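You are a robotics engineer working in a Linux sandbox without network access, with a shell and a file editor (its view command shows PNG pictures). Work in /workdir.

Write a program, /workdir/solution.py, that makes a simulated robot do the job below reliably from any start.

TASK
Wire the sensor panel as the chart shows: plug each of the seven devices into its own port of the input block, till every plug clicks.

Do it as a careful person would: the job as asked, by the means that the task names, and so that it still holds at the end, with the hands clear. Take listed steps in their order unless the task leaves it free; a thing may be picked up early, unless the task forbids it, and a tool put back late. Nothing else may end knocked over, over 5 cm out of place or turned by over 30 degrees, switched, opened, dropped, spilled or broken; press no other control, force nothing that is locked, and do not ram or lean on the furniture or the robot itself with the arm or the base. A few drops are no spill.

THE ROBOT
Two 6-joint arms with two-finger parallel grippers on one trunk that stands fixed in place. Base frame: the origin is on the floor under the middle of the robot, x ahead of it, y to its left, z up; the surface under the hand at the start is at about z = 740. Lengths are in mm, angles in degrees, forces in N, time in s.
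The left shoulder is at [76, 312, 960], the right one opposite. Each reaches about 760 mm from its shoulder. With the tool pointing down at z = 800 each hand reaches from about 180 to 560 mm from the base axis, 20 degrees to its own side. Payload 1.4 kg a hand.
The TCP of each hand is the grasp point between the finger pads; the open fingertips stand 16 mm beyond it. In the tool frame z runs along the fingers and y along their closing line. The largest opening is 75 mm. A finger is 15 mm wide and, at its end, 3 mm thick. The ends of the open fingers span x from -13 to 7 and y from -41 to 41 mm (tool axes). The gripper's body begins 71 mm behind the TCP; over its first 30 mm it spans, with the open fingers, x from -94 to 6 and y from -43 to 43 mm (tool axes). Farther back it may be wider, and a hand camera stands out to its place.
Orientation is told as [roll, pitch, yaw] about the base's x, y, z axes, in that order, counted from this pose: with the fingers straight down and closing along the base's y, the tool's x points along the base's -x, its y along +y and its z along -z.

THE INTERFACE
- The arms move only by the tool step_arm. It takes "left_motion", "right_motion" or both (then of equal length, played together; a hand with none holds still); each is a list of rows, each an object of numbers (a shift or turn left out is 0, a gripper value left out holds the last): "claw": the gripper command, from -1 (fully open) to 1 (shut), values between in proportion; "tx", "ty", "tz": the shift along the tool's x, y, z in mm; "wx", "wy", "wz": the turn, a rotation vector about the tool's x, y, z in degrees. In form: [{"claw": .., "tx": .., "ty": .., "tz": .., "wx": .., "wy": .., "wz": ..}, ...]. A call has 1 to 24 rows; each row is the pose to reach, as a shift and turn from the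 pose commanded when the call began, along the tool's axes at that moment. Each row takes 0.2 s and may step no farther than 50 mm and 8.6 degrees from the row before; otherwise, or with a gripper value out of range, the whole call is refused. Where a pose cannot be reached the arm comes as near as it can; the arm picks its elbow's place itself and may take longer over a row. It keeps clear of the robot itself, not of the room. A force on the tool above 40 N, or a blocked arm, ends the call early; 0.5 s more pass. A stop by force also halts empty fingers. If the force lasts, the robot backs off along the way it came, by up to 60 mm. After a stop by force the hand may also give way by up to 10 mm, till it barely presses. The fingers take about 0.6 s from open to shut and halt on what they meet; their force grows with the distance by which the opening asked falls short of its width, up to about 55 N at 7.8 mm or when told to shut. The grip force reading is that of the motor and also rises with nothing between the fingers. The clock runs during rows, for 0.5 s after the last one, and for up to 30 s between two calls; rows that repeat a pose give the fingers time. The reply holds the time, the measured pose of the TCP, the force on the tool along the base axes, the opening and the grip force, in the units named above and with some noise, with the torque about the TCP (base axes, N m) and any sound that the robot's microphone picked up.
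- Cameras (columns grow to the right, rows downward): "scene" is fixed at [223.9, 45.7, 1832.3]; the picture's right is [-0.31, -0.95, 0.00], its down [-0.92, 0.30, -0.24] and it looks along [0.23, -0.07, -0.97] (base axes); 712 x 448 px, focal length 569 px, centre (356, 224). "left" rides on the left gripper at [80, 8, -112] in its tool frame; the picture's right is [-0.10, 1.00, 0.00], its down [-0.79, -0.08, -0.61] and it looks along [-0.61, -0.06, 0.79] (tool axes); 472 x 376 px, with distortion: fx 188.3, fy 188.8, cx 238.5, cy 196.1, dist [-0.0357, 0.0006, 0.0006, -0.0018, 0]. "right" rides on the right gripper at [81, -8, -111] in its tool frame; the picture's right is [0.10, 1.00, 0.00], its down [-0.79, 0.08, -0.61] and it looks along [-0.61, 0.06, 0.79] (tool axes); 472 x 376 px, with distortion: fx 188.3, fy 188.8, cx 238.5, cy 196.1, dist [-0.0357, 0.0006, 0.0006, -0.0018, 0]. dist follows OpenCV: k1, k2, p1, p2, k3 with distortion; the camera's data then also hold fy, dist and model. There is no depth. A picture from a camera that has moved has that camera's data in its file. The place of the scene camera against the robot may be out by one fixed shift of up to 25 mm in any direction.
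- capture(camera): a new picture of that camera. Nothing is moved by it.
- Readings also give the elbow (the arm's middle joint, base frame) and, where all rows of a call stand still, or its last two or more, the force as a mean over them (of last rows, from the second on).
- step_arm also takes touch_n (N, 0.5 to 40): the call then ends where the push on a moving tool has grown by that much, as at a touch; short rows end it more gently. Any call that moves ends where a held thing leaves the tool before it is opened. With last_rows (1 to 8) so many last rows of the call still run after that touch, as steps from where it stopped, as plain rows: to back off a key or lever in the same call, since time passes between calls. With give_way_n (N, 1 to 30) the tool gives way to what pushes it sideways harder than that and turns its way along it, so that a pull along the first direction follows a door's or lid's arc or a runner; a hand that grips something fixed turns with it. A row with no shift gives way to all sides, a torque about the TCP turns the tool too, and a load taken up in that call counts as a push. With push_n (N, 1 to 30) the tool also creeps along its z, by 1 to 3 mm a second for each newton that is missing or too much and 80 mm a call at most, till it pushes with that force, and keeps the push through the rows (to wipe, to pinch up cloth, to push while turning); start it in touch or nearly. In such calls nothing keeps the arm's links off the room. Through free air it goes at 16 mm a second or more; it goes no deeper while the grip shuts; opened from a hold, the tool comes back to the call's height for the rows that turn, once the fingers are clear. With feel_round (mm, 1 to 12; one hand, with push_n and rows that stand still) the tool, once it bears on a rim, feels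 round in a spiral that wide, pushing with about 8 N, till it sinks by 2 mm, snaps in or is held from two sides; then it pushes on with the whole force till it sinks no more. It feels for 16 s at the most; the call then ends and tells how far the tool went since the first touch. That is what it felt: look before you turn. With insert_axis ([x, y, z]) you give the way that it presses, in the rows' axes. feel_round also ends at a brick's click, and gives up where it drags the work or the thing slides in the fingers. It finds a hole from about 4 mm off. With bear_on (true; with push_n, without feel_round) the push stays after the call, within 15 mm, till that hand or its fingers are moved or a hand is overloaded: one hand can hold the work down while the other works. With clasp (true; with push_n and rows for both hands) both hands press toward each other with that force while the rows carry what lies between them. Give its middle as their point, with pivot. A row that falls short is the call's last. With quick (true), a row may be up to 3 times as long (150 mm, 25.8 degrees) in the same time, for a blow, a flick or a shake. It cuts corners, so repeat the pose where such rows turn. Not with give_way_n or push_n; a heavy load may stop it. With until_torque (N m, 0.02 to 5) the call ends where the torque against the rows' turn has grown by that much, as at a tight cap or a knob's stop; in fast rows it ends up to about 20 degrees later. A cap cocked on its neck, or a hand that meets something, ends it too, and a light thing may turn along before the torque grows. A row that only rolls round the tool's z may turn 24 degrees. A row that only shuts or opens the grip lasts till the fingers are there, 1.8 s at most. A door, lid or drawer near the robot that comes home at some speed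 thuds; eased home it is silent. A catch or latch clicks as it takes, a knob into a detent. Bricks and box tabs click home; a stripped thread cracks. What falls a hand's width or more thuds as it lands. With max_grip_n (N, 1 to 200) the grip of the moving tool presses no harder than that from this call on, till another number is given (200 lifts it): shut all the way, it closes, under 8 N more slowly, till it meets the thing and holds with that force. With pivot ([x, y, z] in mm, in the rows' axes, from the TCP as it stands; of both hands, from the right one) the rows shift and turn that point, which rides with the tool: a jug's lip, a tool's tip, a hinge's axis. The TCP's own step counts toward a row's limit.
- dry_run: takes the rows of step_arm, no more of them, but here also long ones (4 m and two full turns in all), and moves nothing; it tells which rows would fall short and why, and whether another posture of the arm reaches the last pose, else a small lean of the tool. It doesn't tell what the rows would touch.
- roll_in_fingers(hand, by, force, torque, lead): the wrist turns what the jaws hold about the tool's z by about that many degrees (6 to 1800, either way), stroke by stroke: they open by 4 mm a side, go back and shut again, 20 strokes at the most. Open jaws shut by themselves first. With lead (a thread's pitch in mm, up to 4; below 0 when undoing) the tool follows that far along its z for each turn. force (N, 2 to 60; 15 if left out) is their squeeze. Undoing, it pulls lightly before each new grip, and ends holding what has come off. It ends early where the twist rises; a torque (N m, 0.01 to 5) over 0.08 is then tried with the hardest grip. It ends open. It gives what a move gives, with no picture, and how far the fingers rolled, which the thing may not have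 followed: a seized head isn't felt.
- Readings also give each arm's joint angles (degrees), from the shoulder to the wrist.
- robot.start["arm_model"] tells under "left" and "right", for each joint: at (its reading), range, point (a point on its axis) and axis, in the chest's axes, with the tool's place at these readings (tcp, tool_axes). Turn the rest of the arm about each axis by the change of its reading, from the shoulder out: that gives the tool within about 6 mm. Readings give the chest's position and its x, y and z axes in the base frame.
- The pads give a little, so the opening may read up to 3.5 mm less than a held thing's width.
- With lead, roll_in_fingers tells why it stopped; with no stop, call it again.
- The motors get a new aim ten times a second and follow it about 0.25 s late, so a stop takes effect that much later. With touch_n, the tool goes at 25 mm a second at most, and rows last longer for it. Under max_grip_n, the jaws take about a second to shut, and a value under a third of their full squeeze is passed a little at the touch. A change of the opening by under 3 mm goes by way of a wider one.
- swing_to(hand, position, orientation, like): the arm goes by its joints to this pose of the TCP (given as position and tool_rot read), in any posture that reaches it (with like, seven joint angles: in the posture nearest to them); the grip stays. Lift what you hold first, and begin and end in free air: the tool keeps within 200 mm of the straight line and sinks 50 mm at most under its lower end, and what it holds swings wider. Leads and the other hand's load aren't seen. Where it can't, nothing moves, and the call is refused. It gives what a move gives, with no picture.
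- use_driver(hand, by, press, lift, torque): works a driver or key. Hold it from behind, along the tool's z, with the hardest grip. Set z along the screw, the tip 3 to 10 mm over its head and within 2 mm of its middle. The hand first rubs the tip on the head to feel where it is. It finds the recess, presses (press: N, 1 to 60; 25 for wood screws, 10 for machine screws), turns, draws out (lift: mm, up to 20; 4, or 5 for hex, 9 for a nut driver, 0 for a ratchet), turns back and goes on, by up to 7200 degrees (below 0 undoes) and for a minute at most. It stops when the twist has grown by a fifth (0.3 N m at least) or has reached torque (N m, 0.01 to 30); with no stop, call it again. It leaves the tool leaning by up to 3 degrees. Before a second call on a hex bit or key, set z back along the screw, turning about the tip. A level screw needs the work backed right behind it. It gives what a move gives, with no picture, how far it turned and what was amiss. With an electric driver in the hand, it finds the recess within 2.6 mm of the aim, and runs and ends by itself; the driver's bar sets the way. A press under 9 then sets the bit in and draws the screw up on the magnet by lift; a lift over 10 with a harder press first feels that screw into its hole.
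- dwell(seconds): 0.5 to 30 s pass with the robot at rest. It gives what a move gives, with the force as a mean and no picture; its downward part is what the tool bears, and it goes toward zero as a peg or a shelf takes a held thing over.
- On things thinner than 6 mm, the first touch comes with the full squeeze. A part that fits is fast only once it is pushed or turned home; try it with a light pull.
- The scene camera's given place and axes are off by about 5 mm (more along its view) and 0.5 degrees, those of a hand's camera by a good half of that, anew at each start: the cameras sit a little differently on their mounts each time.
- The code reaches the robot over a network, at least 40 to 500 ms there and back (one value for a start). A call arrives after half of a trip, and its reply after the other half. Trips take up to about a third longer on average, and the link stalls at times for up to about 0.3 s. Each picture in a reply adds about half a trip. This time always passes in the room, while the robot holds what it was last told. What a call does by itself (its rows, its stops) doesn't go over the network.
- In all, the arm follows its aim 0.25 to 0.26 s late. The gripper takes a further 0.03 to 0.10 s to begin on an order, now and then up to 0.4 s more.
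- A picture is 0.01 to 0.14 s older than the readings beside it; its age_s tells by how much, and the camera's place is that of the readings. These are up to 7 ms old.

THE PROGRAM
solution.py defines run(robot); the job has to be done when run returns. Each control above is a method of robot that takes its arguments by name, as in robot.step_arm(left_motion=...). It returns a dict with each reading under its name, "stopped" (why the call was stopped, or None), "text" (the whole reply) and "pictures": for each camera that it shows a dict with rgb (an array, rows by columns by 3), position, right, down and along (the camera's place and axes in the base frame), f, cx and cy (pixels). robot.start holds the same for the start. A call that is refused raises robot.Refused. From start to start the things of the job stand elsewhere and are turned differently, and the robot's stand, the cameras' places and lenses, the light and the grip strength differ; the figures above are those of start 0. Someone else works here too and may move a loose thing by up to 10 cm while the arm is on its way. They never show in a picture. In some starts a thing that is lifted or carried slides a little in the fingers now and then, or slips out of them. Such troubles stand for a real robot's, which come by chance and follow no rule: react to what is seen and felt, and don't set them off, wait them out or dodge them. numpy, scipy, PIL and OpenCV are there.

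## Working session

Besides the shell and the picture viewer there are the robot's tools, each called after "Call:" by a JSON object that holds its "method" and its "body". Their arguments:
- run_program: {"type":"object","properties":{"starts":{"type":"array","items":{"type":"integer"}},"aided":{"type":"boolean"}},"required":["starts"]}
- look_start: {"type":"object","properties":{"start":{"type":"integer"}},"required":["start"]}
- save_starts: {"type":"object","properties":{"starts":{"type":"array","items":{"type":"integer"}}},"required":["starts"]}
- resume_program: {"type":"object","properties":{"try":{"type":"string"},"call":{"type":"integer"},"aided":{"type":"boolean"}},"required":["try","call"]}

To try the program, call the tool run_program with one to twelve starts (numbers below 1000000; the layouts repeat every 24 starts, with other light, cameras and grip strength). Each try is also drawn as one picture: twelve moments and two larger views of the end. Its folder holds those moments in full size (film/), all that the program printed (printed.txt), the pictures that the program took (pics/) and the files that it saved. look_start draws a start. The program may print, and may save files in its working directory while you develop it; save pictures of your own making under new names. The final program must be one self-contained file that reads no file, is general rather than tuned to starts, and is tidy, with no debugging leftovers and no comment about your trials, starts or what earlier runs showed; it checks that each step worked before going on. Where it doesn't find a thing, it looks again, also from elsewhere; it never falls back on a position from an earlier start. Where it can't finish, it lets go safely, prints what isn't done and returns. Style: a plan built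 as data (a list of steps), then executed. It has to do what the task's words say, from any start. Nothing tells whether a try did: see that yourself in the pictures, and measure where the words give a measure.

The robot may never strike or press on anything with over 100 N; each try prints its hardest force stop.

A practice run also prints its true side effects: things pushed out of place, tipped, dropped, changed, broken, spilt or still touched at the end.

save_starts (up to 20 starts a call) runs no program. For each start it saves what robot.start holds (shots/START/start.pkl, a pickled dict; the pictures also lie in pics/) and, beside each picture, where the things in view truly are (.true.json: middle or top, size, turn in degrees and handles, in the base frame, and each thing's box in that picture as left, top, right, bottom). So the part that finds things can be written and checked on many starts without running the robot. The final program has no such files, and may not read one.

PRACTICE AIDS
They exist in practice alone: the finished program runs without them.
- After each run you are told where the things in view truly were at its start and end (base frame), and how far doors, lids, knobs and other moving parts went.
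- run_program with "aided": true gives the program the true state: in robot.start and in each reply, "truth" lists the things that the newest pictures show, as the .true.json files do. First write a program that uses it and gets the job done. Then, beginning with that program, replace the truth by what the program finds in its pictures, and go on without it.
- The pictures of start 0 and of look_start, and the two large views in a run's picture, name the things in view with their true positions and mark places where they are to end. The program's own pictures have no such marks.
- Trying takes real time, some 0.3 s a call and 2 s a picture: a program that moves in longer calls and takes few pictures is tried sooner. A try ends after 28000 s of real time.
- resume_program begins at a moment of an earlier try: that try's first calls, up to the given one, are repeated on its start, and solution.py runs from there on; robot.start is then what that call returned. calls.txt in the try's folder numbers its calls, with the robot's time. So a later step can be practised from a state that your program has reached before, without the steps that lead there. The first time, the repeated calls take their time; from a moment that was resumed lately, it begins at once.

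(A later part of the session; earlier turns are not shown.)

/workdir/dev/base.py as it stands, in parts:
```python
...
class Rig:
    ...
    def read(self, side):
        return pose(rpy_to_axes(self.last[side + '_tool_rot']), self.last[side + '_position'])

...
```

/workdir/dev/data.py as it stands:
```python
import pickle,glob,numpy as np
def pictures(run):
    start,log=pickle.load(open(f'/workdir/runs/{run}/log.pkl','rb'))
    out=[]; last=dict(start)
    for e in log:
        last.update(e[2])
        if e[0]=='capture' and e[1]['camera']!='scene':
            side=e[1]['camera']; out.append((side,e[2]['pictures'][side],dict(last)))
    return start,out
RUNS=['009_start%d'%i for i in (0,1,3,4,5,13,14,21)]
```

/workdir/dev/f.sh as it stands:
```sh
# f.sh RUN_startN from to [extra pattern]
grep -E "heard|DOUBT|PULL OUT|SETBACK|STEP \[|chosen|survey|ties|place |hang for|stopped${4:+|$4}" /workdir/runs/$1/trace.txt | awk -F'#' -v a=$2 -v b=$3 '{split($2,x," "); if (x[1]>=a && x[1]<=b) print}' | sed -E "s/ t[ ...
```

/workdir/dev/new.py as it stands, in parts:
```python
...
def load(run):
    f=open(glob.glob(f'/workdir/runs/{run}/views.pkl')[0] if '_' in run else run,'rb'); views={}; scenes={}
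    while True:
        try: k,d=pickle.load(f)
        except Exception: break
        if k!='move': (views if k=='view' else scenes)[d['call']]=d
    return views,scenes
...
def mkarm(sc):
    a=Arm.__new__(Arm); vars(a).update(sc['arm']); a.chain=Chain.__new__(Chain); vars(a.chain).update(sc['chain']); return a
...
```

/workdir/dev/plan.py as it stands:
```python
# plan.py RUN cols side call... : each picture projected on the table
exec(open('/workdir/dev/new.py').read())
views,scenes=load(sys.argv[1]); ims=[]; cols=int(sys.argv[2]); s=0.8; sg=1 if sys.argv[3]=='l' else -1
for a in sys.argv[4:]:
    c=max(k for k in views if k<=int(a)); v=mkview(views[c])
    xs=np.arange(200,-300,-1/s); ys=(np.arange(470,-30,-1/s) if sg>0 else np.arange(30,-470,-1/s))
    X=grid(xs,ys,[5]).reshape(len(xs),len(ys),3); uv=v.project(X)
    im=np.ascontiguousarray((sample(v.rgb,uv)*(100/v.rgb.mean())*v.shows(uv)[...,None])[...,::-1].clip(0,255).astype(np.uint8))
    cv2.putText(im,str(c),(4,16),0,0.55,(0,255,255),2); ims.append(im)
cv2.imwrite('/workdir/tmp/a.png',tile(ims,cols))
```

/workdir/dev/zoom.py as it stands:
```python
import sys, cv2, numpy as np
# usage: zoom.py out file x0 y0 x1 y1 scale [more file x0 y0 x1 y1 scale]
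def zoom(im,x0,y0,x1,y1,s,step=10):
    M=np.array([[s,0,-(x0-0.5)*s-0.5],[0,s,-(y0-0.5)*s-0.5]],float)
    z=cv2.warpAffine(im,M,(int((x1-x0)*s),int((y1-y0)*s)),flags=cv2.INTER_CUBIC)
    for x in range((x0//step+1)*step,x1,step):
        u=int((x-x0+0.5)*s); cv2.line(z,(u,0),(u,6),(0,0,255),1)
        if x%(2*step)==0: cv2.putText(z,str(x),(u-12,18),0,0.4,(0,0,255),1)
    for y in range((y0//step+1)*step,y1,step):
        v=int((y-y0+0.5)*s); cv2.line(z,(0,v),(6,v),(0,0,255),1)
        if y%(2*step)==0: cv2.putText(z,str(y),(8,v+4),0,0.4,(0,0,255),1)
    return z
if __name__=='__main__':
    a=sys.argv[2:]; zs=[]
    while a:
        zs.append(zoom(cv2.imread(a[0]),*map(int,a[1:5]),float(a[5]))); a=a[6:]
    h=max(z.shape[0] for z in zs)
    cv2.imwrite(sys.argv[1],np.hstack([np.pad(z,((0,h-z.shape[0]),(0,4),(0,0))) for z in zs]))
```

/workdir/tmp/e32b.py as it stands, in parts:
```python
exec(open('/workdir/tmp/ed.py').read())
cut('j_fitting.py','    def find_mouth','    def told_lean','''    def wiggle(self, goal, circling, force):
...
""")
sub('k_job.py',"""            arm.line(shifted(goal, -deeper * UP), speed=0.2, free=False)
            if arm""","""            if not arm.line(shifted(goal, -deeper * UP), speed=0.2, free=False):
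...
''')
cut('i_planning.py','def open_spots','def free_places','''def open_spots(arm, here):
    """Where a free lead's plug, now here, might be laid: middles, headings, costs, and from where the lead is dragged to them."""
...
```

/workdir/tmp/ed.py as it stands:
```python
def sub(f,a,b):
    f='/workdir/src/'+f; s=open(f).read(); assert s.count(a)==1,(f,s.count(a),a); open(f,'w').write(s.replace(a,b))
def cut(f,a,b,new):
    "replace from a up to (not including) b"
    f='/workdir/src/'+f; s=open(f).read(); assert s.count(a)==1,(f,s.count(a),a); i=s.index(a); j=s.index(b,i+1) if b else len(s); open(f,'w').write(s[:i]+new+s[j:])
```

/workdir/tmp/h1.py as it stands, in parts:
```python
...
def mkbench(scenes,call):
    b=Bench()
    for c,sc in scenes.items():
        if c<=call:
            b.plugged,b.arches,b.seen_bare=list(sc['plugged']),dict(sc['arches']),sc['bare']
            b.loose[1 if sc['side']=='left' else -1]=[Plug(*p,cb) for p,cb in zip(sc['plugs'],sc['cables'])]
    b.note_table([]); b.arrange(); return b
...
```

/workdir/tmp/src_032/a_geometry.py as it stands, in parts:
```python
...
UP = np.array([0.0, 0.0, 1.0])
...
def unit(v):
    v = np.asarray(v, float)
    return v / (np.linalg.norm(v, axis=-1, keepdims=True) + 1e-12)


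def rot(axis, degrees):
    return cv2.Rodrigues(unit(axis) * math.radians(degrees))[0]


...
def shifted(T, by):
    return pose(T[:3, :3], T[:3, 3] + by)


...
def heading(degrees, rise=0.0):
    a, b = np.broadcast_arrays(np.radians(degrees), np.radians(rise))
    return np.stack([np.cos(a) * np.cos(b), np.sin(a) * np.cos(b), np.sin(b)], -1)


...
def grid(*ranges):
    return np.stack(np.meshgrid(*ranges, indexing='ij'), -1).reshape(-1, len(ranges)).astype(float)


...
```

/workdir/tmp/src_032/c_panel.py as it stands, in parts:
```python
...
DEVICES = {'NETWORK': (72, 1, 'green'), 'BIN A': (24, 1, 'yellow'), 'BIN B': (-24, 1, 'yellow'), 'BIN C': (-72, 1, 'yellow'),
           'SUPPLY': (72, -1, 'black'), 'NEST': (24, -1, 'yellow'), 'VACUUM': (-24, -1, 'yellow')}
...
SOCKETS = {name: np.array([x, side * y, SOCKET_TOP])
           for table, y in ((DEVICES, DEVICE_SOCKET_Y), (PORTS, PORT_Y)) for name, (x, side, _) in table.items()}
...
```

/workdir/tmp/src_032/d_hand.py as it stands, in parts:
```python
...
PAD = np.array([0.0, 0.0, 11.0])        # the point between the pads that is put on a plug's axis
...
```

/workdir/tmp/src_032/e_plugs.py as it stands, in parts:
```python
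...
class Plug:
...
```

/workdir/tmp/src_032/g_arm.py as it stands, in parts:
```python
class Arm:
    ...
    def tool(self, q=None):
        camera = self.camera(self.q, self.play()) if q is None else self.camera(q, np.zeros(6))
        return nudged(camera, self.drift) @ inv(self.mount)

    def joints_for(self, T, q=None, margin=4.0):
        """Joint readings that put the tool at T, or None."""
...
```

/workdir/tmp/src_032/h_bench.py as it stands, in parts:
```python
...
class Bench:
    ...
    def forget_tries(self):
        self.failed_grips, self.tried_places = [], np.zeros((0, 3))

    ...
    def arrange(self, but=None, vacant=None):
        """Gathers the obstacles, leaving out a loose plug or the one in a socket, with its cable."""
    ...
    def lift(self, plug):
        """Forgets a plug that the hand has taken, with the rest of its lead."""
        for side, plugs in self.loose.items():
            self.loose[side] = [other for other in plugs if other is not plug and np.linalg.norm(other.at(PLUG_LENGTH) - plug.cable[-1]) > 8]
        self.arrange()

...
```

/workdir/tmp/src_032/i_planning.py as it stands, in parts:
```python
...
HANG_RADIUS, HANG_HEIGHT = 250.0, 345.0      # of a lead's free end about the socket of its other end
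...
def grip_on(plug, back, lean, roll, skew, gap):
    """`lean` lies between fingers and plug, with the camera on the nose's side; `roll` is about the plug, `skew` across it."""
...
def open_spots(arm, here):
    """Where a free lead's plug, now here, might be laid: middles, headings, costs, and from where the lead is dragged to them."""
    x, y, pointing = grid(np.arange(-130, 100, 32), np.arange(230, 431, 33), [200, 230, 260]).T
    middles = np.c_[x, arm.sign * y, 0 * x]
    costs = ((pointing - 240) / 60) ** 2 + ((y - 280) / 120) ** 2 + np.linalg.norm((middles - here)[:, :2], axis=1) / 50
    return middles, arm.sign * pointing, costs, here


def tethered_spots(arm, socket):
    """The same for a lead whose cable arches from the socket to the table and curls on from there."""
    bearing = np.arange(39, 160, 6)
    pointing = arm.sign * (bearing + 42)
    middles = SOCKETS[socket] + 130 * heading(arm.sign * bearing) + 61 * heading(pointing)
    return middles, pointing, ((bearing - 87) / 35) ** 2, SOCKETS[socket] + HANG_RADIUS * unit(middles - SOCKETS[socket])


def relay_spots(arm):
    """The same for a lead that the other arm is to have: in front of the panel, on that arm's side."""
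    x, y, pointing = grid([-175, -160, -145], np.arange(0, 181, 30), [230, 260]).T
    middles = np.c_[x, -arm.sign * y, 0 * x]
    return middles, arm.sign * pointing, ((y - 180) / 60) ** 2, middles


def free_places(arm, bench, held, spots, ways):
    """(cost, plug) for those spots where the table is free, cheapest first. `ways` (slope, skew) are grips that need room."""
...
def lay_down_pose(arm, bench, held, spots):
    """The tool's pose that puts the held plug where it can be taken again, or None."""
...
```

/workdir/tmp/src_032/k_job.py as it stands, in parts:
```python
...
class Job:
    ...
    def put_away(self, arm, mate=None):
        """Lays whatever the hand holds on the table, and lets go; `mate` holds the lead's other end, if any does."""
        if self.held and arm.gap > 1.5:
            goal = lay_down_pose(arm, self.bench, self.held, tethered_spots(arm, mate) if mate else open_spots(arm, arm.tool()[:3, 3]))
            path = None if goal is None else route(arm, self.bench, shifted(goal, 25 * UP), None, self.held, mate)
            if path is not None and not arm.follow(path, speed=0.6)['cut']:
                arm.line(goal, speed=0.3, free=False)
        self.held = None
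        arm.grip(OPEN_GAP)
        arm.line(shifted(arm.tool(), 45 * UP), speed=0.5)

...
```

View /workdir/tmp/a.png

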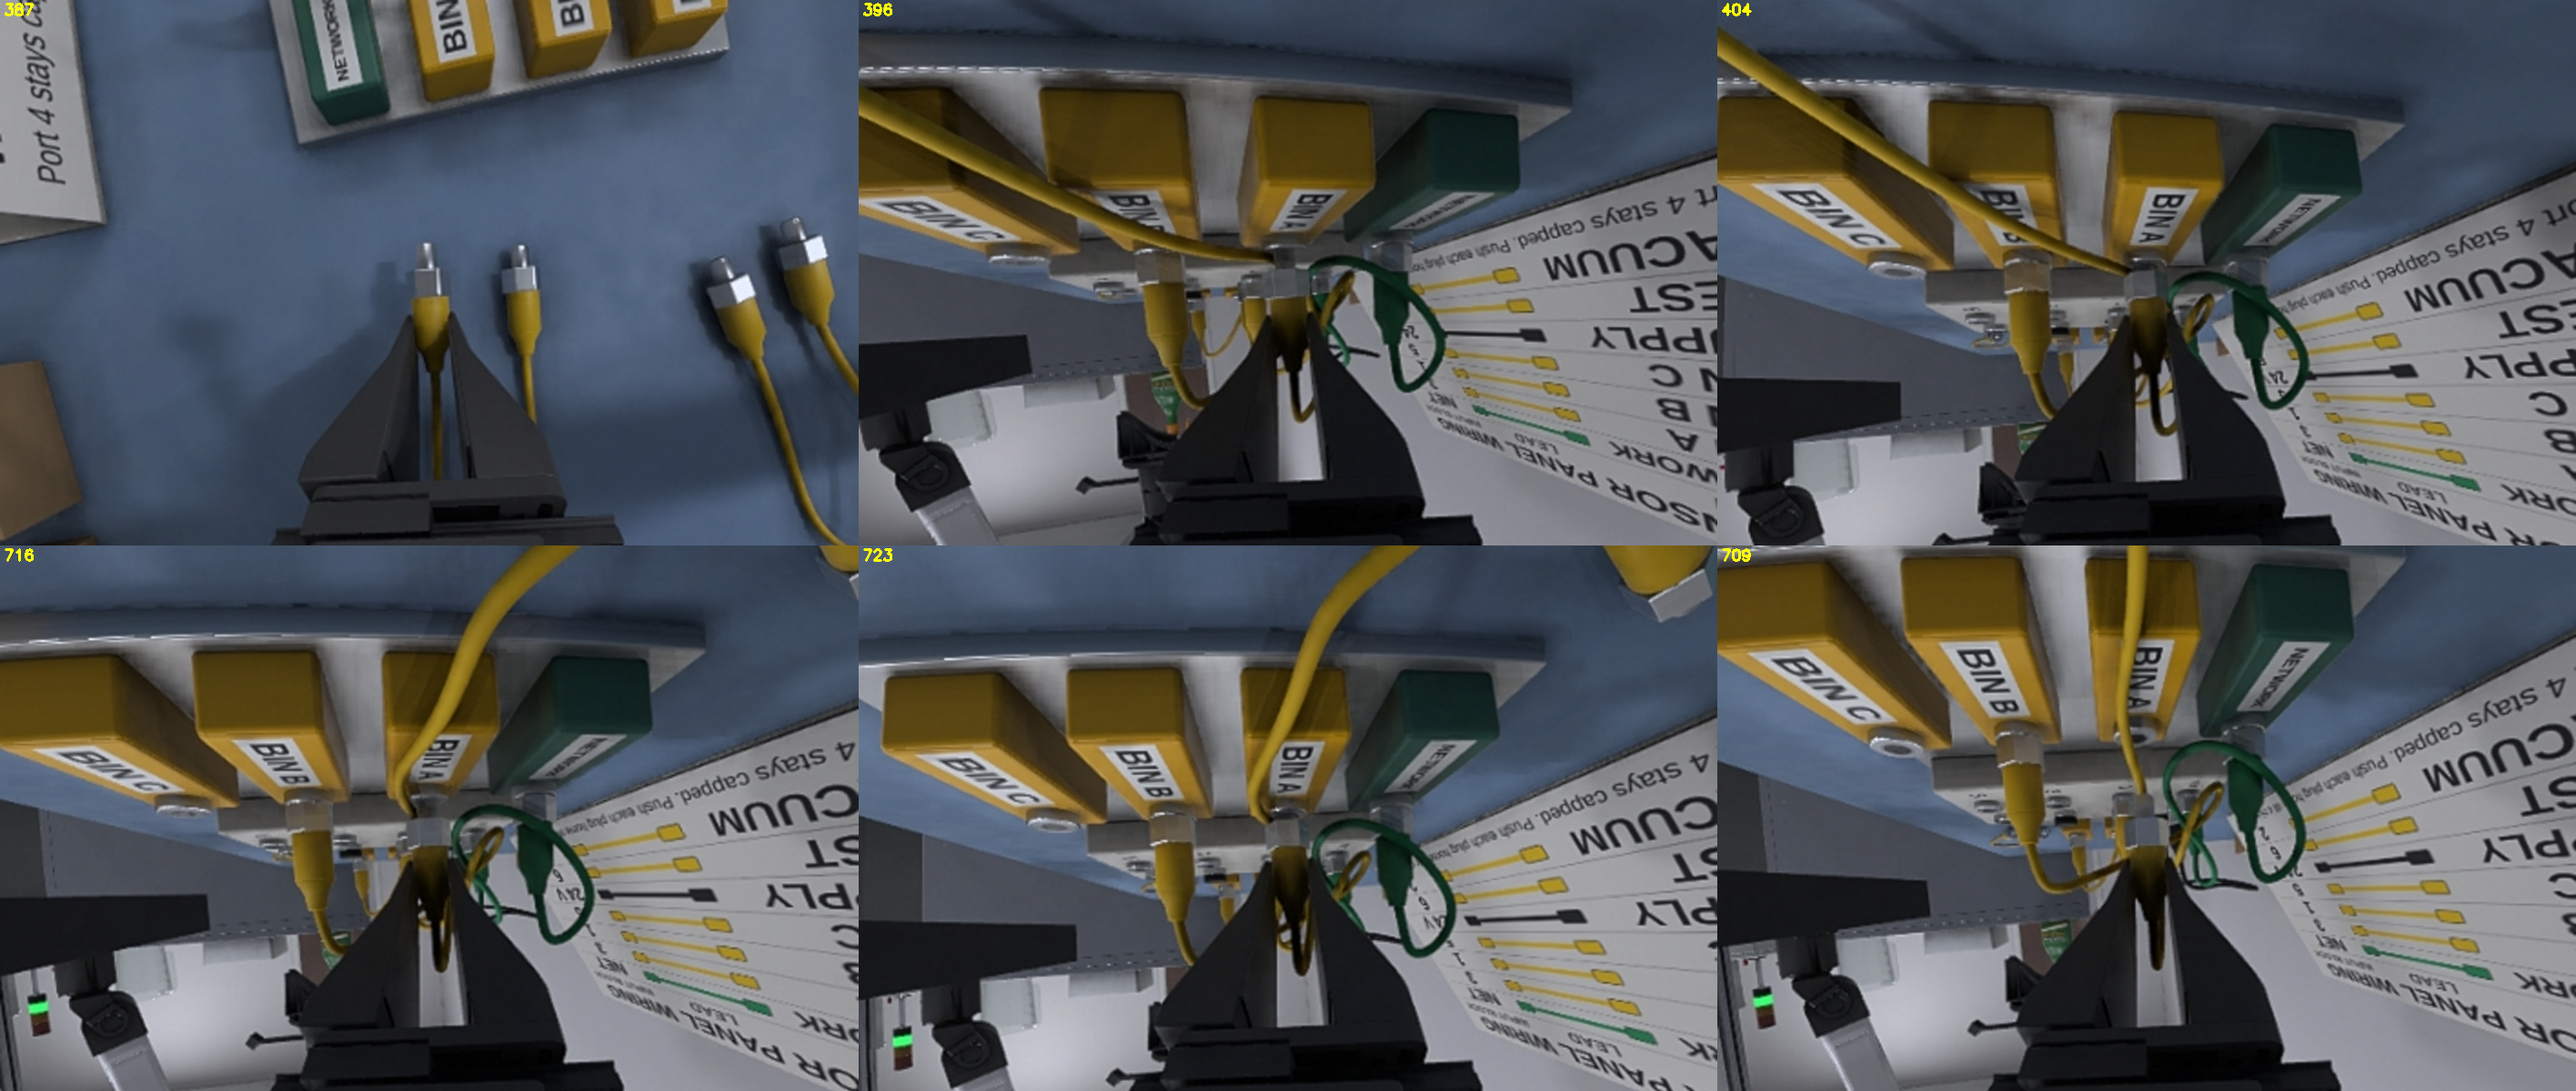

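```bash
cd /workdir; W=260 dev/f.sh 032_start44 416 700 "choices" | grep -v "STEP\|SETBACK\|ties" | cut -c1-200; python3 dev/plan.py 032_start44 4 l 466 489 512 536 595 619 643 669
```

```text
#416 place [-34. 295. 8.] -100 7.6
#432 survey [(0,y,0.8,-139,236,8,-170,0),(1,y,0.78,-129,299,8,-78,0),(2,y,0.8,-94,311,8,-75,0),(3,y,0.76,-38,299,8,-81,0)] {(0,3): 0.9,(1,2): 0.54,(2,1): 0.54,(3,0): 0.9}
#432 choices [(([-139, 236.]),([63, 0, 0,32.]),1.1),(([-129, 299.]),([59, 0, 0,32.]),0.1),(([-94,311.]),([63, 0, 0,32.]),1.1),(([-38,299.]),([59, 0, 0,32.]),0.1)]
#432 chosen [63. 0. 0. 32.]
#441 hang for [ 11. 308. 8.] 8.3 radius 250.0 give 0 [ -7. -16. 118. 16. 76. -6.]
#451 left F [-6.3,2.3,19.4] gap 14.4 [heard: snap]
#466 survey [(0,y,0.78,-129,299,8,-78,0),(1,y,0.82,-94,311,8,-75,0),(2,y,0.68,111,215,8,-28,0)] {(0,1): 0.5,(1,0): 0.51}
#466 choices [(([111,215.]),([120, 0,180, 32, 34.]),18.3)]
#466 chosen [120. 0. 180. 32. 34.]
#489 survey [(0,y,0.79,-129,299,8,-78,0),(1,y,0.68,93,224,8,-25,0),(2,y,0.81,-94,311,8,-75,0)] {(0,2): 0.53,(2,0): 0.54}
#489 choices [(([ 93,224.]),([120, 0,180, 32, 34.]),18.3)]
#489 chosen [120. 0. 180. 32. 34.]
#512 survey [(0,y,0.78,-129,299,8,-78,0),(1,y,0.81,-93,311,8,-75,0),(2,y,0.7,73,237,8,-9,0)] {(0,1): 0.52,(1,0): 0.52}
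#512 choices [(([ 73,237.]),([100, 0,180, 32, 34.]),16.0)]
#512 chosen [100. 0. 180. 32. 34.]
#536 survey [(0,y,0.78,-129,299,8,-79,0),(1,y,0.82,-94,311,8,-75,0),(2,y,0.71,64,235,8,-7,0)] {(0,1): 0.51,(1,0): 0.54}
#536 choices [(([ 64,235.]),([100, 0,180, 32, 34.]),15.8)]
#536 chosen [100. 0. 180. 32. 34.]
#559 survey [(0,y,0.72,52,240,8,1,0),(1,y,0.78,-129,299,8,-79,0),(2,y,0.82,-94,311,8,-75,0)] {(1,2): 0.54,(2,1): 0.54}
#559 DOUBT {BIN A} empty []
#559 PULL OUT BIN A
#568 left F [-1.2,-0.1,-5.4] gap 14.4 [heard: pop]
#570 hang for [ -8. 306. 8.] 5.2 radius 250.0 give 0 [ -6. -17. 112. 30. 78. -7.]
#580 left F [-1.6,1.2,19.6] gap 14.3 [heard: snap]
#595 survey [(0,y,0.79,-129,299,8,-79,0),(1,y,0.71,55,228,8,-2,0),(2,y,0.82,-94,311,8,-75,0)] {(0,2): 0.54,(2,0): 0.55}
#595 choices [(([ 55,228.]),([100, 0,180, 32, 34.]),15.8)]
#595 chosen [100. 0. 180. 32. 34.]
#619 survey [(0,y,0.78,-129,299,8,-79,0),(1,y,0.71,56,221,8,-14,0),(2,y,0.82,-94,311,8,-75,0)] {(0,2): 0.51,(2,0): 0.52}
#619 choices [(([ 56,221.]),([100, 0,180, 32, 34.]),15.8)]
#619 chosen [100. 0. 180. 32. 34.]
#643 survey [(0,y,0.78,-129,299,8,-78,0),(1,y,0.7,59,216,8,-20,0),(2,y,0.82,-94,311,8,-75,0)] {(0,2): 0.56,(2,0): 0.58}
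#643 choices [(([ 59,216.]),([100, 0,180, 32, 34.]),15.8)]
#643 chosen [100. 0. 180. 32. 34.]
#669 survey [(0,y,0.79,-129,299,8,-79,0),(1,y,0.71,59,216,8,-21,0),(2,y,0.82,-94,311,8,-75,0)] {(0,2): 0.56,(2,0): 0.55}
#669 choices [(([ 59,216.]),([100, 0,180, 32, 34.]),15.8)]
#669 chosen [100. 0. 180. 32. 34.]
#693 survey [(0,y,0.79,-129,299,8,-79,0),(1,y,0.81,-94,311,8,-75,0),(2,y,0.7,60,214,8,-23,0)] {(0,1): 0.57,(1,0): 0.56}
#693 DOUBT {BIN A} empty []
#693 PULL OUT BIN A
```

View /workdir/tmp/a.png

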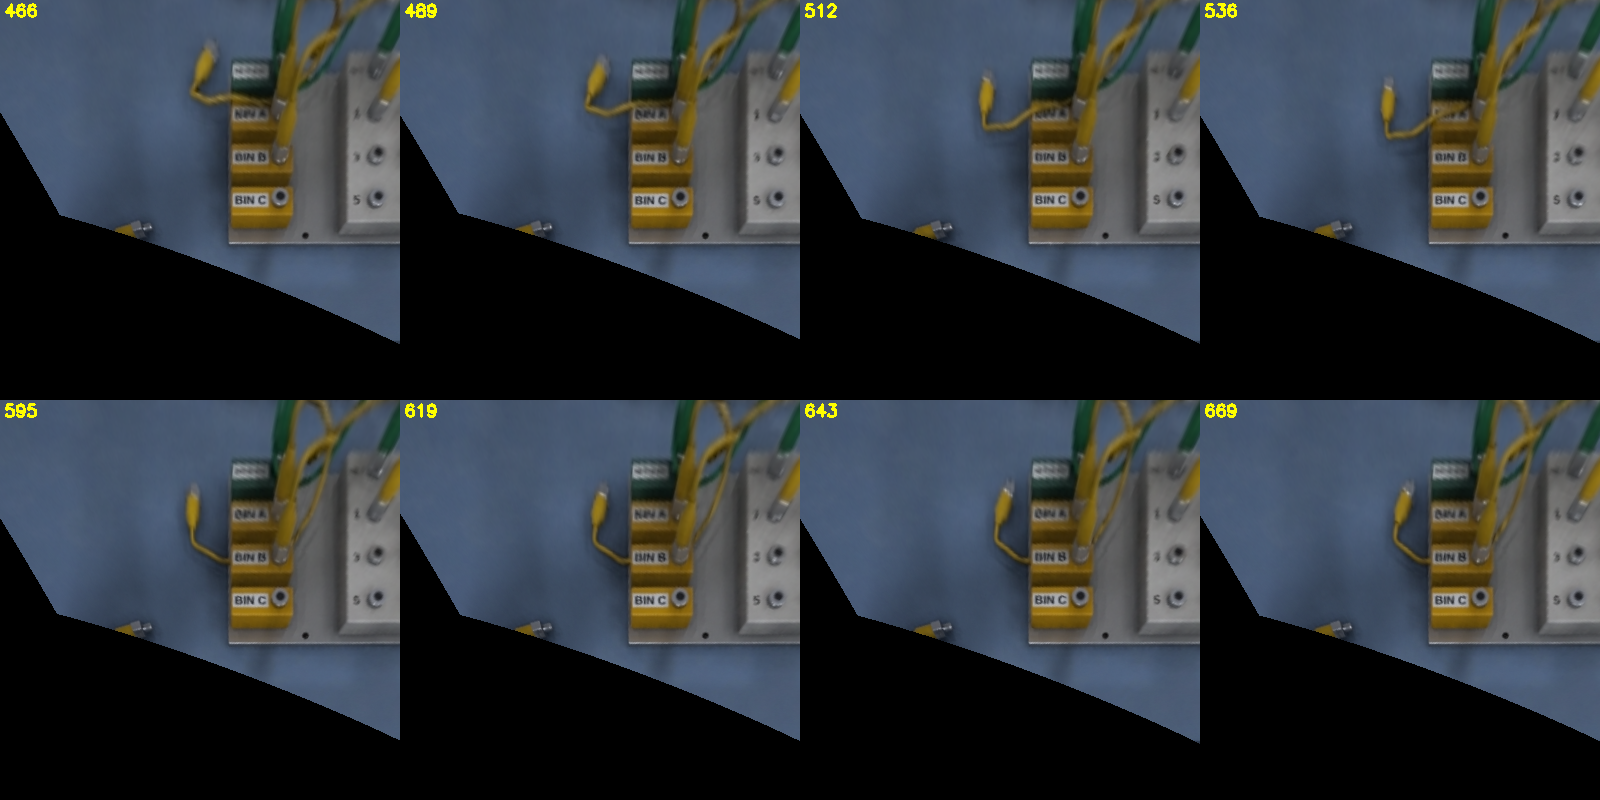

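```bash
cd /workdir; cat > tmp/q5.py <<'E'
exec(open('/workdir/dev/new.py').read())
exec(open('/workdir/tmp/h1.py').read().split('if __name__')[0])
def note(*a): print(*a)
views,scenes=load('032_start44'); c=512; sc=scenes[c]; arm=mkarm(sc); b=mkbench(scenes,c)
p=b.loose[1][2]; b.lift(p)
ax=rot([0,1,0],-80)@UP; held=Plug('yellow',PAD+34*ax,ax)
middles,pointing,costs,_=tethered_spots(arm,'BIN A')
for m,pt in zip(middles,pointing):
    m=m*[1,1,0]+8*UP; pl=Plug('yellow',m+34*heading(pt),heading(pt)); r=[]
    for slope,skew in ((100,180),(80,180),(70,0),(85,0),(100,0)):
        T=grip_on(pl,34,slope,0,skew,32).tool; q=arm.joints_for(T,arm.rest,margin=6.0); q2=arm.joints_for(shifted(T,30*UP),arm.rest if q is None else q,margin=6.0)
        r.append(f"{int(q is not None)}{int(q2 is not None)}")
    print(m[:2].round(),pt,r)
print(free_places(arm,b,held,tethered_spots(arm,'BIN A'),[(100,180),(70,0)]))
E
python3 tmp/q5.py; grep -h "SETBACK" -A3 runs/032*/trace.txt runs/031*/trace.txt | grep -A1 "SETBACK.*\(fit for\|moved in\|go in\|blocked\)" | grep -v "^--" | paste - - | grep -v "place \[" | cut -c1-150
```

```text
[135. 270.] 81 ['00', '00', '00', '00', '00']
[119. 281.] 87 ['00', '00', '00', '00', '00']
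[103. 290.] 93 ['00', '11', '00', '00', '11']
[ 85. 297.] 99 ['11', '11', '00', '00', '11']
[ 67. 303.] 105 ['00', '11', '00', '11', '11']
[ 49. 306.] 111 ['00', '00', '00', '11', '11']
[ 30. 308.] 117 ['00', '00', '00', '11', '11']
[ 11. 307.] 123 ['00', '00', '11', '11', '11']
[ -8. 305.] 129 ['00', '00', '11', '11', '11']
[-26. 301.] 135 ['00', '00', '11', '11', '11']
[-44. 295.] 141 ['00', '00', '11', '11', '11']
[-61. 287.] 147 ['00', '00', '11', '11', '11']
[-77. 277.] 153 ['00', '00', '11', '11', '11']
[-92. 266.] 159 ['00', '00', '11', '11', '11']
[-106.  253.] 165 ['00', '00', '11', '11', '11']
[-118.  238.] 171 ['00', '00', '11', '11', '11']
[-129.  223.] 177 ['00', '00', '11', '11', '11']
[-138.  207.] 183 ['00', '00', '11', '11', '11']
[-145.  189.] 189 ['00', '00', '11', '11', '11']
[-151.  171.] 195 ['00', '00', '11', '11', '11']
[-154.  153.] 201 ['00', '11', '11', '11', '11']
[]
#475 t1034 c177 SETBACK 3 the grip is not fit for a socket	#477 t1038 c177   follow 1 miss [-0.06  0.09 -0.51  0.03 -0.08 -0.04] way [-0. -1. -1.  1. 
#498 t1080 c188 SETBACK 3 the grip is not fit for a socket	#500 t1084 c188   follow 1 miss [ 0.06 -0.55 -0.24  0.32 -0.   -0.02] way [-0. -1. -1.  1. 
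#522 t1124 c197 SETBACK 3 the grip is not fit for a socket	#524 t1128 c197   follow 1 miss [-0.1   0.03 -0.25  0.41 -0.16 -0.12] way [-0. -1. -1.  1. 
#545 t1173 c210 SETBACK 3 the grip is not fit for a socket	#547 t1177 c211   follow 1 miss [-0.03 -0.01 -0.57  0.27 -0.   -0.02] way [-0. -1. -1.  1. 
#605 t1296 c233 SETBACK 3 the grip is not fit for a socket	#607 t1300 c233   follow 1 miss [-0.06 -0.21 -0.17  0.09 -0.08 -0.06] way [-0. -1. -1.  1. 
#629 t1340 c241 SETBACK 3 the grip is not fit for a socket	#631 t1344 c241   follow 1 miss [ 0.   0.7 -1.1  0.6 -0.1 -0. ] way [-0. -1. -1.  1. -0. -0
#655 t1386 c248 SETBACK 3 the grip is not fit for a socket	#657 t1390 c249   follow 1 miss [ 0.09 -0.3   0.2  -0.35  0.04 -0.07] way [-0. -1. -1.  1. 
#679 t1434 c259 SETBACK 3 the grip is not fit for a socket	#681 t1437 c260   follow 1 miss [-0.   0.6 -1.6  0.8 -0.  -0. ] way [-0. -1. -1.  1. -0. -0
```

```bash
cd /workdir; cat > tmp/e33.py <<'E'
exec(open('/workdir/tmp/ed.py').read())
cut('i_planning.py','def tethered_spots','def relay_spots','''def tethered_spots(arm, socket, curls=(42,)):
    """The same for a lead whose cable arches from the socket to the table and curls on from there, best by 42 degrees."""
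    bearing, curl = grid(np.arange(39, 160, 6), curls).T
    pointing = arm.sign * (bearing + curl)
    middles = SOCKETS[socket] + 130 * heading(arm.sign * bearing) + 61 * heading(pointing)
    costs = ((bearing - 87) / 35) ** 2 + ((curl - 42) / 12) ** 2
    return middles, pointing, costs, SOCKETS[socket] + HANG_RADIUS * unit(middles - SOCKETS[socket])


''')
sub('k_job.py',"""            goal = lay_down_pose(arm, self.bench, self.held, tethered_spots(arm, mate) if mate else open_spots(arm, arm.tool()[:3, 3]))
""","""            spots = tethered_spots(arm, mate, range(42, -40, -13)) if mate else open_spots(arm, arm.tool()[:3, 3])
            goal = lay_down_pose(arm, self.bench, self.held, spots)
""")
E
python3 tmp/e33.py; cat > tmp/q5.py <<'E'
exec(open('/workdir/dev/new.py').read())
exec(open('/workdir/tmp/h1.py').read().split('if __name__')[0])
last=[None]
def note(*a): last[0]=a
for run in ('032_start44','032_start42','032_start41'):
  views,scenes=load(run)
  for side in ('left','right'):
    c=[c for c,s in scenes.items() if s['side']==side][-1]; sc=scenes[c]; arm=mkarm(sc); b=mkbench(scenes,c); b.loose={1:[],-1:[]}; b.arrange()
    for dev in DEVICES:
        if SOCKETS[dev][1]*arm.sign<0: continue
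        out=[]
        for lean in (-60,-80,-105,60,100):
            ax=rot([0,1,0],lean)@UP; held=Plug('yellow',PAD+34*ax,ax); b.forget_tries(); t=time.time()
            T=lay_down_pose(arm,b,held,tethered_spots(arm,dev,range(42,-40,-13)))
            out.append('None' if T is None else f"{last[0][1][:2].astype(int).tolist()}{last[0][2]}/{last[0][3]:.0f}")
        print(run[-2:],dev,*out,round(time.time()-t,1))
    out=[]
    for lean in (-60,-80,-105,60,100):
        ax=rot([0,1,0],lean)@UP; held=Plug('yellow',PAD+34*ax,ax); b.forget_tries()
        T=lay_down_pose(arm,b,held,open_spots(arm,np.array([50,arm.sign*280,30])))
        out.append('None' if T is None else f"{last[0][1][:2].astype(int).tolist()}{last[0][2]}/{last[0][3]:.0f}")
    print('   open',*out)
E
python3 tmp/q5.py
```

```text
44 NETWORK [39, 317]102/16 [39, 317]102/16 [19, 312]108/15 [-45, 266]159/5 [-45, 266]159/5 0.7
44 BIN A [43, 314]104/7 [43, 314]104/7 [23, 315]110/6 [-27, 302]135/4 [-8, 306]129/4 0.9
44 BIN B [14, 311]98/6 [14, 311]98/6 [0, 307]111/4 [-56, 306]129/4 [-56, 306]129/4 1.0
44 BIN C [-34, 311]98/5 [-34, 311]98/5 [-48, 307]111/4 [-104, 306]129/4 [-104, 306]129/4 0.8
   open [-2, 295]-100/5 [-2, 295]-100/5 [-3, 295]-130/5 [-3, 295]-130/5 [-3, 295]-130/5
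44 SUPPLY [32, -310]-122/6 [32, -310]-122/6 [13, -305]-128/6 [-14, -287]-147/4 [3, -295]-141/4 0.5
44 NEST [29, -309]-117/5 [29, -309]-117/5 [-8, -306]-129/4 [-8, -306]-129/4 [-8, -306]-129/4 0.8
44 VACUUM [-37, -308]-123/4 [-37, -308]-123/4 [-56, -306]-129/4 [-56, -306]-129/4 [-56, -306]-129/4 0.7
   open [-2, -295]100/5 [-2, -295]100/5 [-2, -295]100/5 [-2, -295]100/5 [-3, -295]130/5
42 NETWORK [85, 318]97/17 [85, 318]97/17 [65, 318]103/13 [3, 295]141/4 [3, 295]141/4 0.6
42 BIN A [62, 311]98/10 [62, 311]98/10 [43, 314]104/7 [-8, 306]129/4 [-8, 306]129/4 0.5
42 BIN B [33, 306]92/7 [33, 306]92/7 [19, 304]105/5 [-56, 306]129/4 [-56, 306]129/4 0.5
42 BIN C [-15, 306]92/6 [-15, 306]92/6 [-29, 304]105/4 [-104, 306]129/4 [-104, 306]129/4 0.9
   open [-3, 295]-130/5 [-3, 295]-130/5 [-3, 295]-130/5 [-3, 295]-130/5 [-3, 295]-130/5
42 SUPPLY [13, -305]-128/6 [13, -305]-128/6 [21, -302]-135/5 [3, -295]-141/4 [3, -295]-141/4 0.4
42 NEST [-8, -306]-129/4 [-8, -306]-129/4 [-8, -306]-129/4 [-8, -306]-129/4 [-8, -306]-129/4 0.5
42 VACUUM [-56, -306]-129/4 [-56, -306]-129/4 [-56, -306]-129/4 [-56, -306]-129/4 [-56, -306]-129/4 0.5
   open [30, -295]100/6 [30, -295]100/6 [-2, -295]100/5 [-3, -295]130/5 [-3, -295]130/5
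41 NETWORK [32, 310]122/6 [32, 310]122/6 [-5, 298]134/5 [-14, 287]147/4 [3, 295]141/4 0.4
41 BIN A [11, 308]123/4 [11, 308]123/4 [-8, 306]129/4 [-8, 306]129/4 [-8, 306]129/4 0.6
41 BIN B [-37, 308]123/4 [-37, 308]123/4 [-56, 306]129/4 [-56, 306]129/4 [-56, 306]129/4 0.6
41 BIN C [-104, 306]129/4 [-104, 306]129/4 [-104, 306]129/4 [-104, 306]129/4 [-104, 306]129/4 0.7
   open [-2, 295]-100/5 [-2, 295]-100/5 [-2, 295]-100/5 [-2, 295]-100/5 [-2, 295]-100/5
41 SUPPLY [39, -317]-102/16 [39, -317]-102/16 [19, -312]-108/15 [-45, -266]-159/5 [-45, -266]-159/5 0.7
41 NEST [43, -314]-104/7 [43, -314]-104/7 [23, -315]-110/6 [-27, -302]-135/4 [-8, -306]-129/4 0.9
41 VACUUM [14, -311]-98/6 [14, -311]-98/6 [0, -307]-111/4 [-56, -306]-129/4 [-56, -306]-129/4 0.6
   open [-2, -361]100/6 [-2, -361]100/6 [-3, -295]130/5 [-3, -295]130/5 [-3, -295]130/5
```

```bash
cd /workdir; W=220 dev/f.sh 032_start46 230 432 "before|lowered|stirred|lean |pressed|stood|pulled|back test|yaws|route|hold gap|at grip|refit" | cut -c1-190; python3 dev/plan.py 032_start46 4 l 265 294 317 335 409 425
```

```text
#231 refit [ 0.1 -0.33 0. ] 0 0 0.73 0.73
#234 at grip,tool off [-0.6 1.3 1.1] tips 1.1
#234 held back 35.2 deep 1.9 side -0.6 lean 63 score 0.75
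#237 hold gap 14.3 slide 0.9 score 0.5 tip [33.1 -0. 25.7]
#237 hang for [ 19. 304. 8.] 14.3 radius 250.0 give 0 [-15. -9. 112. 14. 69. -13.]
#239 yaws [(-20,0,0.0),(-25,0,0.0),(-15,0,0.0),(-30,0,0.0),(-10,0,0.0),(-35,0,0.1)]
#241 hold gap 14.0 slide -1.3 score 0.37 tip [31.9 -0. 25.1]
#245 before yaw -20.0 give 0.0 tip [-6.1 1.1 7.6]
#249 lowered tip [-0.3 1.4 -5.7] rim -0.2
#249 lean 63 surprise -1
#250 left F [0.4,0.0,15.2] gap 14.2 [heard: snap]
#250 pressed 1 False F [0.4,0.0,15.2] tip [ -4.5 -2.1 -15.4] True
#258 route cost 1.9 length 0.8
#265 survey [(0,y,0.66,30,218,8,-95,0),(1,y,0.68,47,337,16,105,-22),(2,y,0.69,2,219,8,-85,0),(3,y,0.76,-55,208,8,-140,0),(4,y,0.73,-66,246,8,-178,0),(5,y,0.39,-24,243,8,-162,16)] {(0,5): 0.9
#265 === STEP [1]
#265 ties [(([ 30,218, 8.]),-0.99),(([ 47,337, 16.]),1.46),(([ 2,219, 8.]),-0.98),(([-55,208, 8.]),-0.32),(([-66,246, 8.]),-0.01),(([-24,243, 8.]),-0.14)]
#265 chosen [55. 0. 0. 32.]
#267 refit [-0.4 0.1 0.15] 1 -22 0.72 0.61
#269 refit [-0.04 0.46 -0.19] 2 -22 0.59 0.59
#271 at grip,tool off [ 2.8 -1. 0.8] tips 9.0
#271 held back 36.9 deep 2.5 side -2.4 lean 55 score 0.64
#274 hold gap 12.4 slide -4.5 score 0.41 tip [28.1 0. 27.4]
#274 yaws [(-20,0,0.0),(-25,0,0.0),(-15,0,0.0),(-30,0,0.0),(-10,0,0.0),(-35,0,0.1)]
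#274 route cost 19.6 length 5.2
#277 hold gap 12.0 slide -0.3 score 0.32 tip [27.9 0. 27.2]
#277 SETBACK 1 the plug has moved in the fingers
#277 place [-56. 306. 8.] 129 4.0
#277 route cost 20.9 length 4.9
#289 route cost 1.8 length 0.9
#294 survey [(0,y,0.72,-54,208,8,-140,0),(1,y,0.56,-65,254,10,150,-4),(2,y,0.6,31,218,8,-92,0),(3,y,0.5,2,218,8,-85,0),(4,y,0.38,-28,235,8,-161,0),(5,y,0.56,-67,233,8,-171,0),(6,y,0.31,-3,26
#294 === STEP [1]
#294 ties [(([-54,208, 8.]),0.34),(([-65,254, 10.]),0.63),(([ 31,218, 8.]),-0.85),(([ 2,218, 8.]),-1.17),(([-28,235, 8.]),-0.26),(([-67,233, 8.]),0.52),(([ -3,263, 8.]),0.71)]
#294 chosen [72. -8. 0. 32.]
#294 route cost 5.6 length 3.8
#296 refit [-0.28 0.9 0. ] -3 0 0.33 0.37
#298 refit [-0.08 0.58 0. ] -1 0 0.35 0.32
#300 at grip,tool off [3.2 1.8 2.1] tips 2.1
#300 held back 31.2 deep -0.4 side -1.6 lean 72 score 0.31
#303 hold gap 3.7 slide -0.7 score 0.18 tip [28.9 0. 21. ]
#303 SETBACK 1 the plug is not in the fingers
#312 route cost 1.8 length 0.8
#317 survey [(0,y,0.64,31,218,8,-91,0),(1,y,0.66,-42,251,11,123,-9),(2,y,0.58,-46,208,8,-141,0),(3,y,0.43,0,218,8,-90,0),(4,y,0.59,-61,224,8,-166,0),(5,y,0.33,0,260,8,71,0)] {(0,3): 0.91,(0,
#317 === STEP [1]
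#317 ties [(([ 31,218, 8.]),-0.79),(([-42,251, 11.]),1.11),(([-46,208, 8.]),0.46),(([ 0,218, 8.]),-1.23),(([-61,224, 8.]),0.36),(([ 0,260, 8.]),0.77)]
#317 chosen [63. 8. 0. 32.]
#317 route cost 6.8 length 3.4
#319 refit [-0.16 0.25 0.03] 0 -9 0.73 0.65
#321 refit [7.5 0.9 0.5] -2 -9 0.18 0.19
#321 SETBACK 1 the plug is not where it was
#330 route cost 1.8 length 0.8
#335 survey [(0,y,0.63,31,218,8,-92,0),(1,y,0.64,-45,249,11,136,-8),(2,y,0.59,-47,208,8,-141,0),(3,y,0.59,-61,224,8,-166,0),(4,y,0.37,0,217,8,-97,0),(5,y,0.36,-1,259,8,69,0)] {(0,4): 0.92,(0
#335 === STEP [1]
#335 ties [(([ 31,218, 8.]),-0.79),(([-45,249, 11.]),1.31),(([-47,208, 8.]),-0.19),(([-61,224, 8.]),-0.19),(([ -0,217, 8.]),-1.3),(([ -1,259, 8.]),0.19)]
#335 chosen [64. -8. 10. 24.]
#335 route cost 4.5 length 3.4
#337 refit [ 0.91 0.09 -0.12] -3 -8 0.7 0.65
#339 refit [ 0.56 0.95 -0.04] -2 -8 0.65 0.66
#342 at grip,tool off [ 0.9 -0.2 1.5] tips 2.9
#342 held back 34.8 deep 3.7 side -1.7 lean 64 score 0.57
#345 hold gap 14.2 slide 1.4 score 0.45 tip [34.2 0. 23.4]
#345 yaws [(-20,0,0.0),(-25,0,0.0),(-15,0,0.0),(-10,0,0.0),(-5,0,0.1),(-30,0,0.1)]
#345 route cost 20.9 length 3.9
#348 hold gap 14.1 slide -0.1 score 0.4 tip [34.2 0. 23.4]
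#352 before yaw -20.0 give 0.0 tip [-20.1 30.2 -8.3]
#358 lowered tip [ -5.9 37.2 -14.8] rim -11.0
#359 pulled 3 [-3.9 40.9 -7.4]
#360 pulled 10 [ 1.1 41.3 13.9]
#365 before yaw -20.0 give 0.0 tip [-15.9 18.3 -4.3]
#370 lowered tip [-0.5 19.3 -5.8] rim -5.0
#371 pulled 3 [ 4.8 15.6 4.2]
#376 before yaw -20.0 give 0.0 tip [-9.3 2.9 1.4]
#380 lowered tip [ 1.2 -0.2 -4.5] rim -0.4
#380 lean 65 surprise 2
#383 stood up,lean 59 tip [-0. 0.8 -2.8] gap 15.2
#385 pressed 1 False F [-5.7,5.1,19.6] tip [ -0.9 -1.6 -10. ] False
#386 left F [-13.7,10.4,21.5] gap 14.2 [heard: pop]
#386 pressed 1 True F [-13.7,10.4,21.5] tip [ -0.2 -2.1 -12.3] False
#387 pressed 6 False F [-5.4,5.2,17.6] tip [ 3.4 -2.2 -12.1] False
#392 stood up,lean 47 tip [ 0. -0.4 -6.7] gap 15.3
#394 left F [-9.1,5.7,28.0] gap 14.2 [heard: snap]
#394 pressed 3 False F [-9.1,5.7,28.0] tip [ -4.6 -2.6 -20.9] True
#402 route cost 1.9 length 0.8
#409 survey [(0,y,0.62,31,218,8,-92,0),(1,y,0.7,-60,228,8,-166,0),(2,y,0.61,6,218,8,-84,0),(3,y,0.72,-46,209,8,-139,0),(4,y,0.62,-26,95,39,85,3),(5,y,0.36,1,260,8,67,0)] {(0,2): 0.91,(1,2): 
#409 DOUBT set() empty [BIN B]
#409 === STEP [BIN B]
#409 ties [(([ 31,218, 8.]),-1.37),(([-60,228, 8.]),-0.64),(([ 6,218, 8.]),-1.61),(([-46,209, 8.]),-0.51),(([-26, 95, 39.]),0.76),(([ 1,260, 8.]),-0.18)]
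#409 chosen [66. -8. 0. 32.]
#409 route cost 4.7 length 3.5
#411 refit [ 2. -0.2 -1.8] 6 8 0.58 0.6
#411 SETBACK BIN B the plug is out of reach
#420 route cost 1.8 length 0.8
#423 survey [(0,y,0.7,-60,228,8,-166,0),(1,y,0.64,31,219,8,-91,0),(2,y,0.61,6,219,8,-86,0),(3,y,0.71,-46,209,8,-139,0),(4,y,0.57,-24,93,36,92,8)] {(0,2): 0.87,(0,3): 0.89,(1,2): 0.88,(2,0): 
#423 === STEP [BIN B]
#423 ties [(([-60,228, 8.]),-0.43),(([ 31,219, 8.]),-1.12),(([ 6,219, 8.]),-1.56),(([-46,209, 8.]),-0.3),(([-24, 93, 36.]),0.58)]
#423 chosen [ 71. -8. -10. 32.]
#425 refit [0.04 0.13 0.09] 0 10 0.66 0.61
#427 refit [0.3 0.04 0. ] 0 10 0.63 0.63
#431 at grip,tool off [4.4 3.9 5.2] tips 31.0
#431 held back 27.9 deep -1.4 side -3.1 lean 70 score 0.56
```

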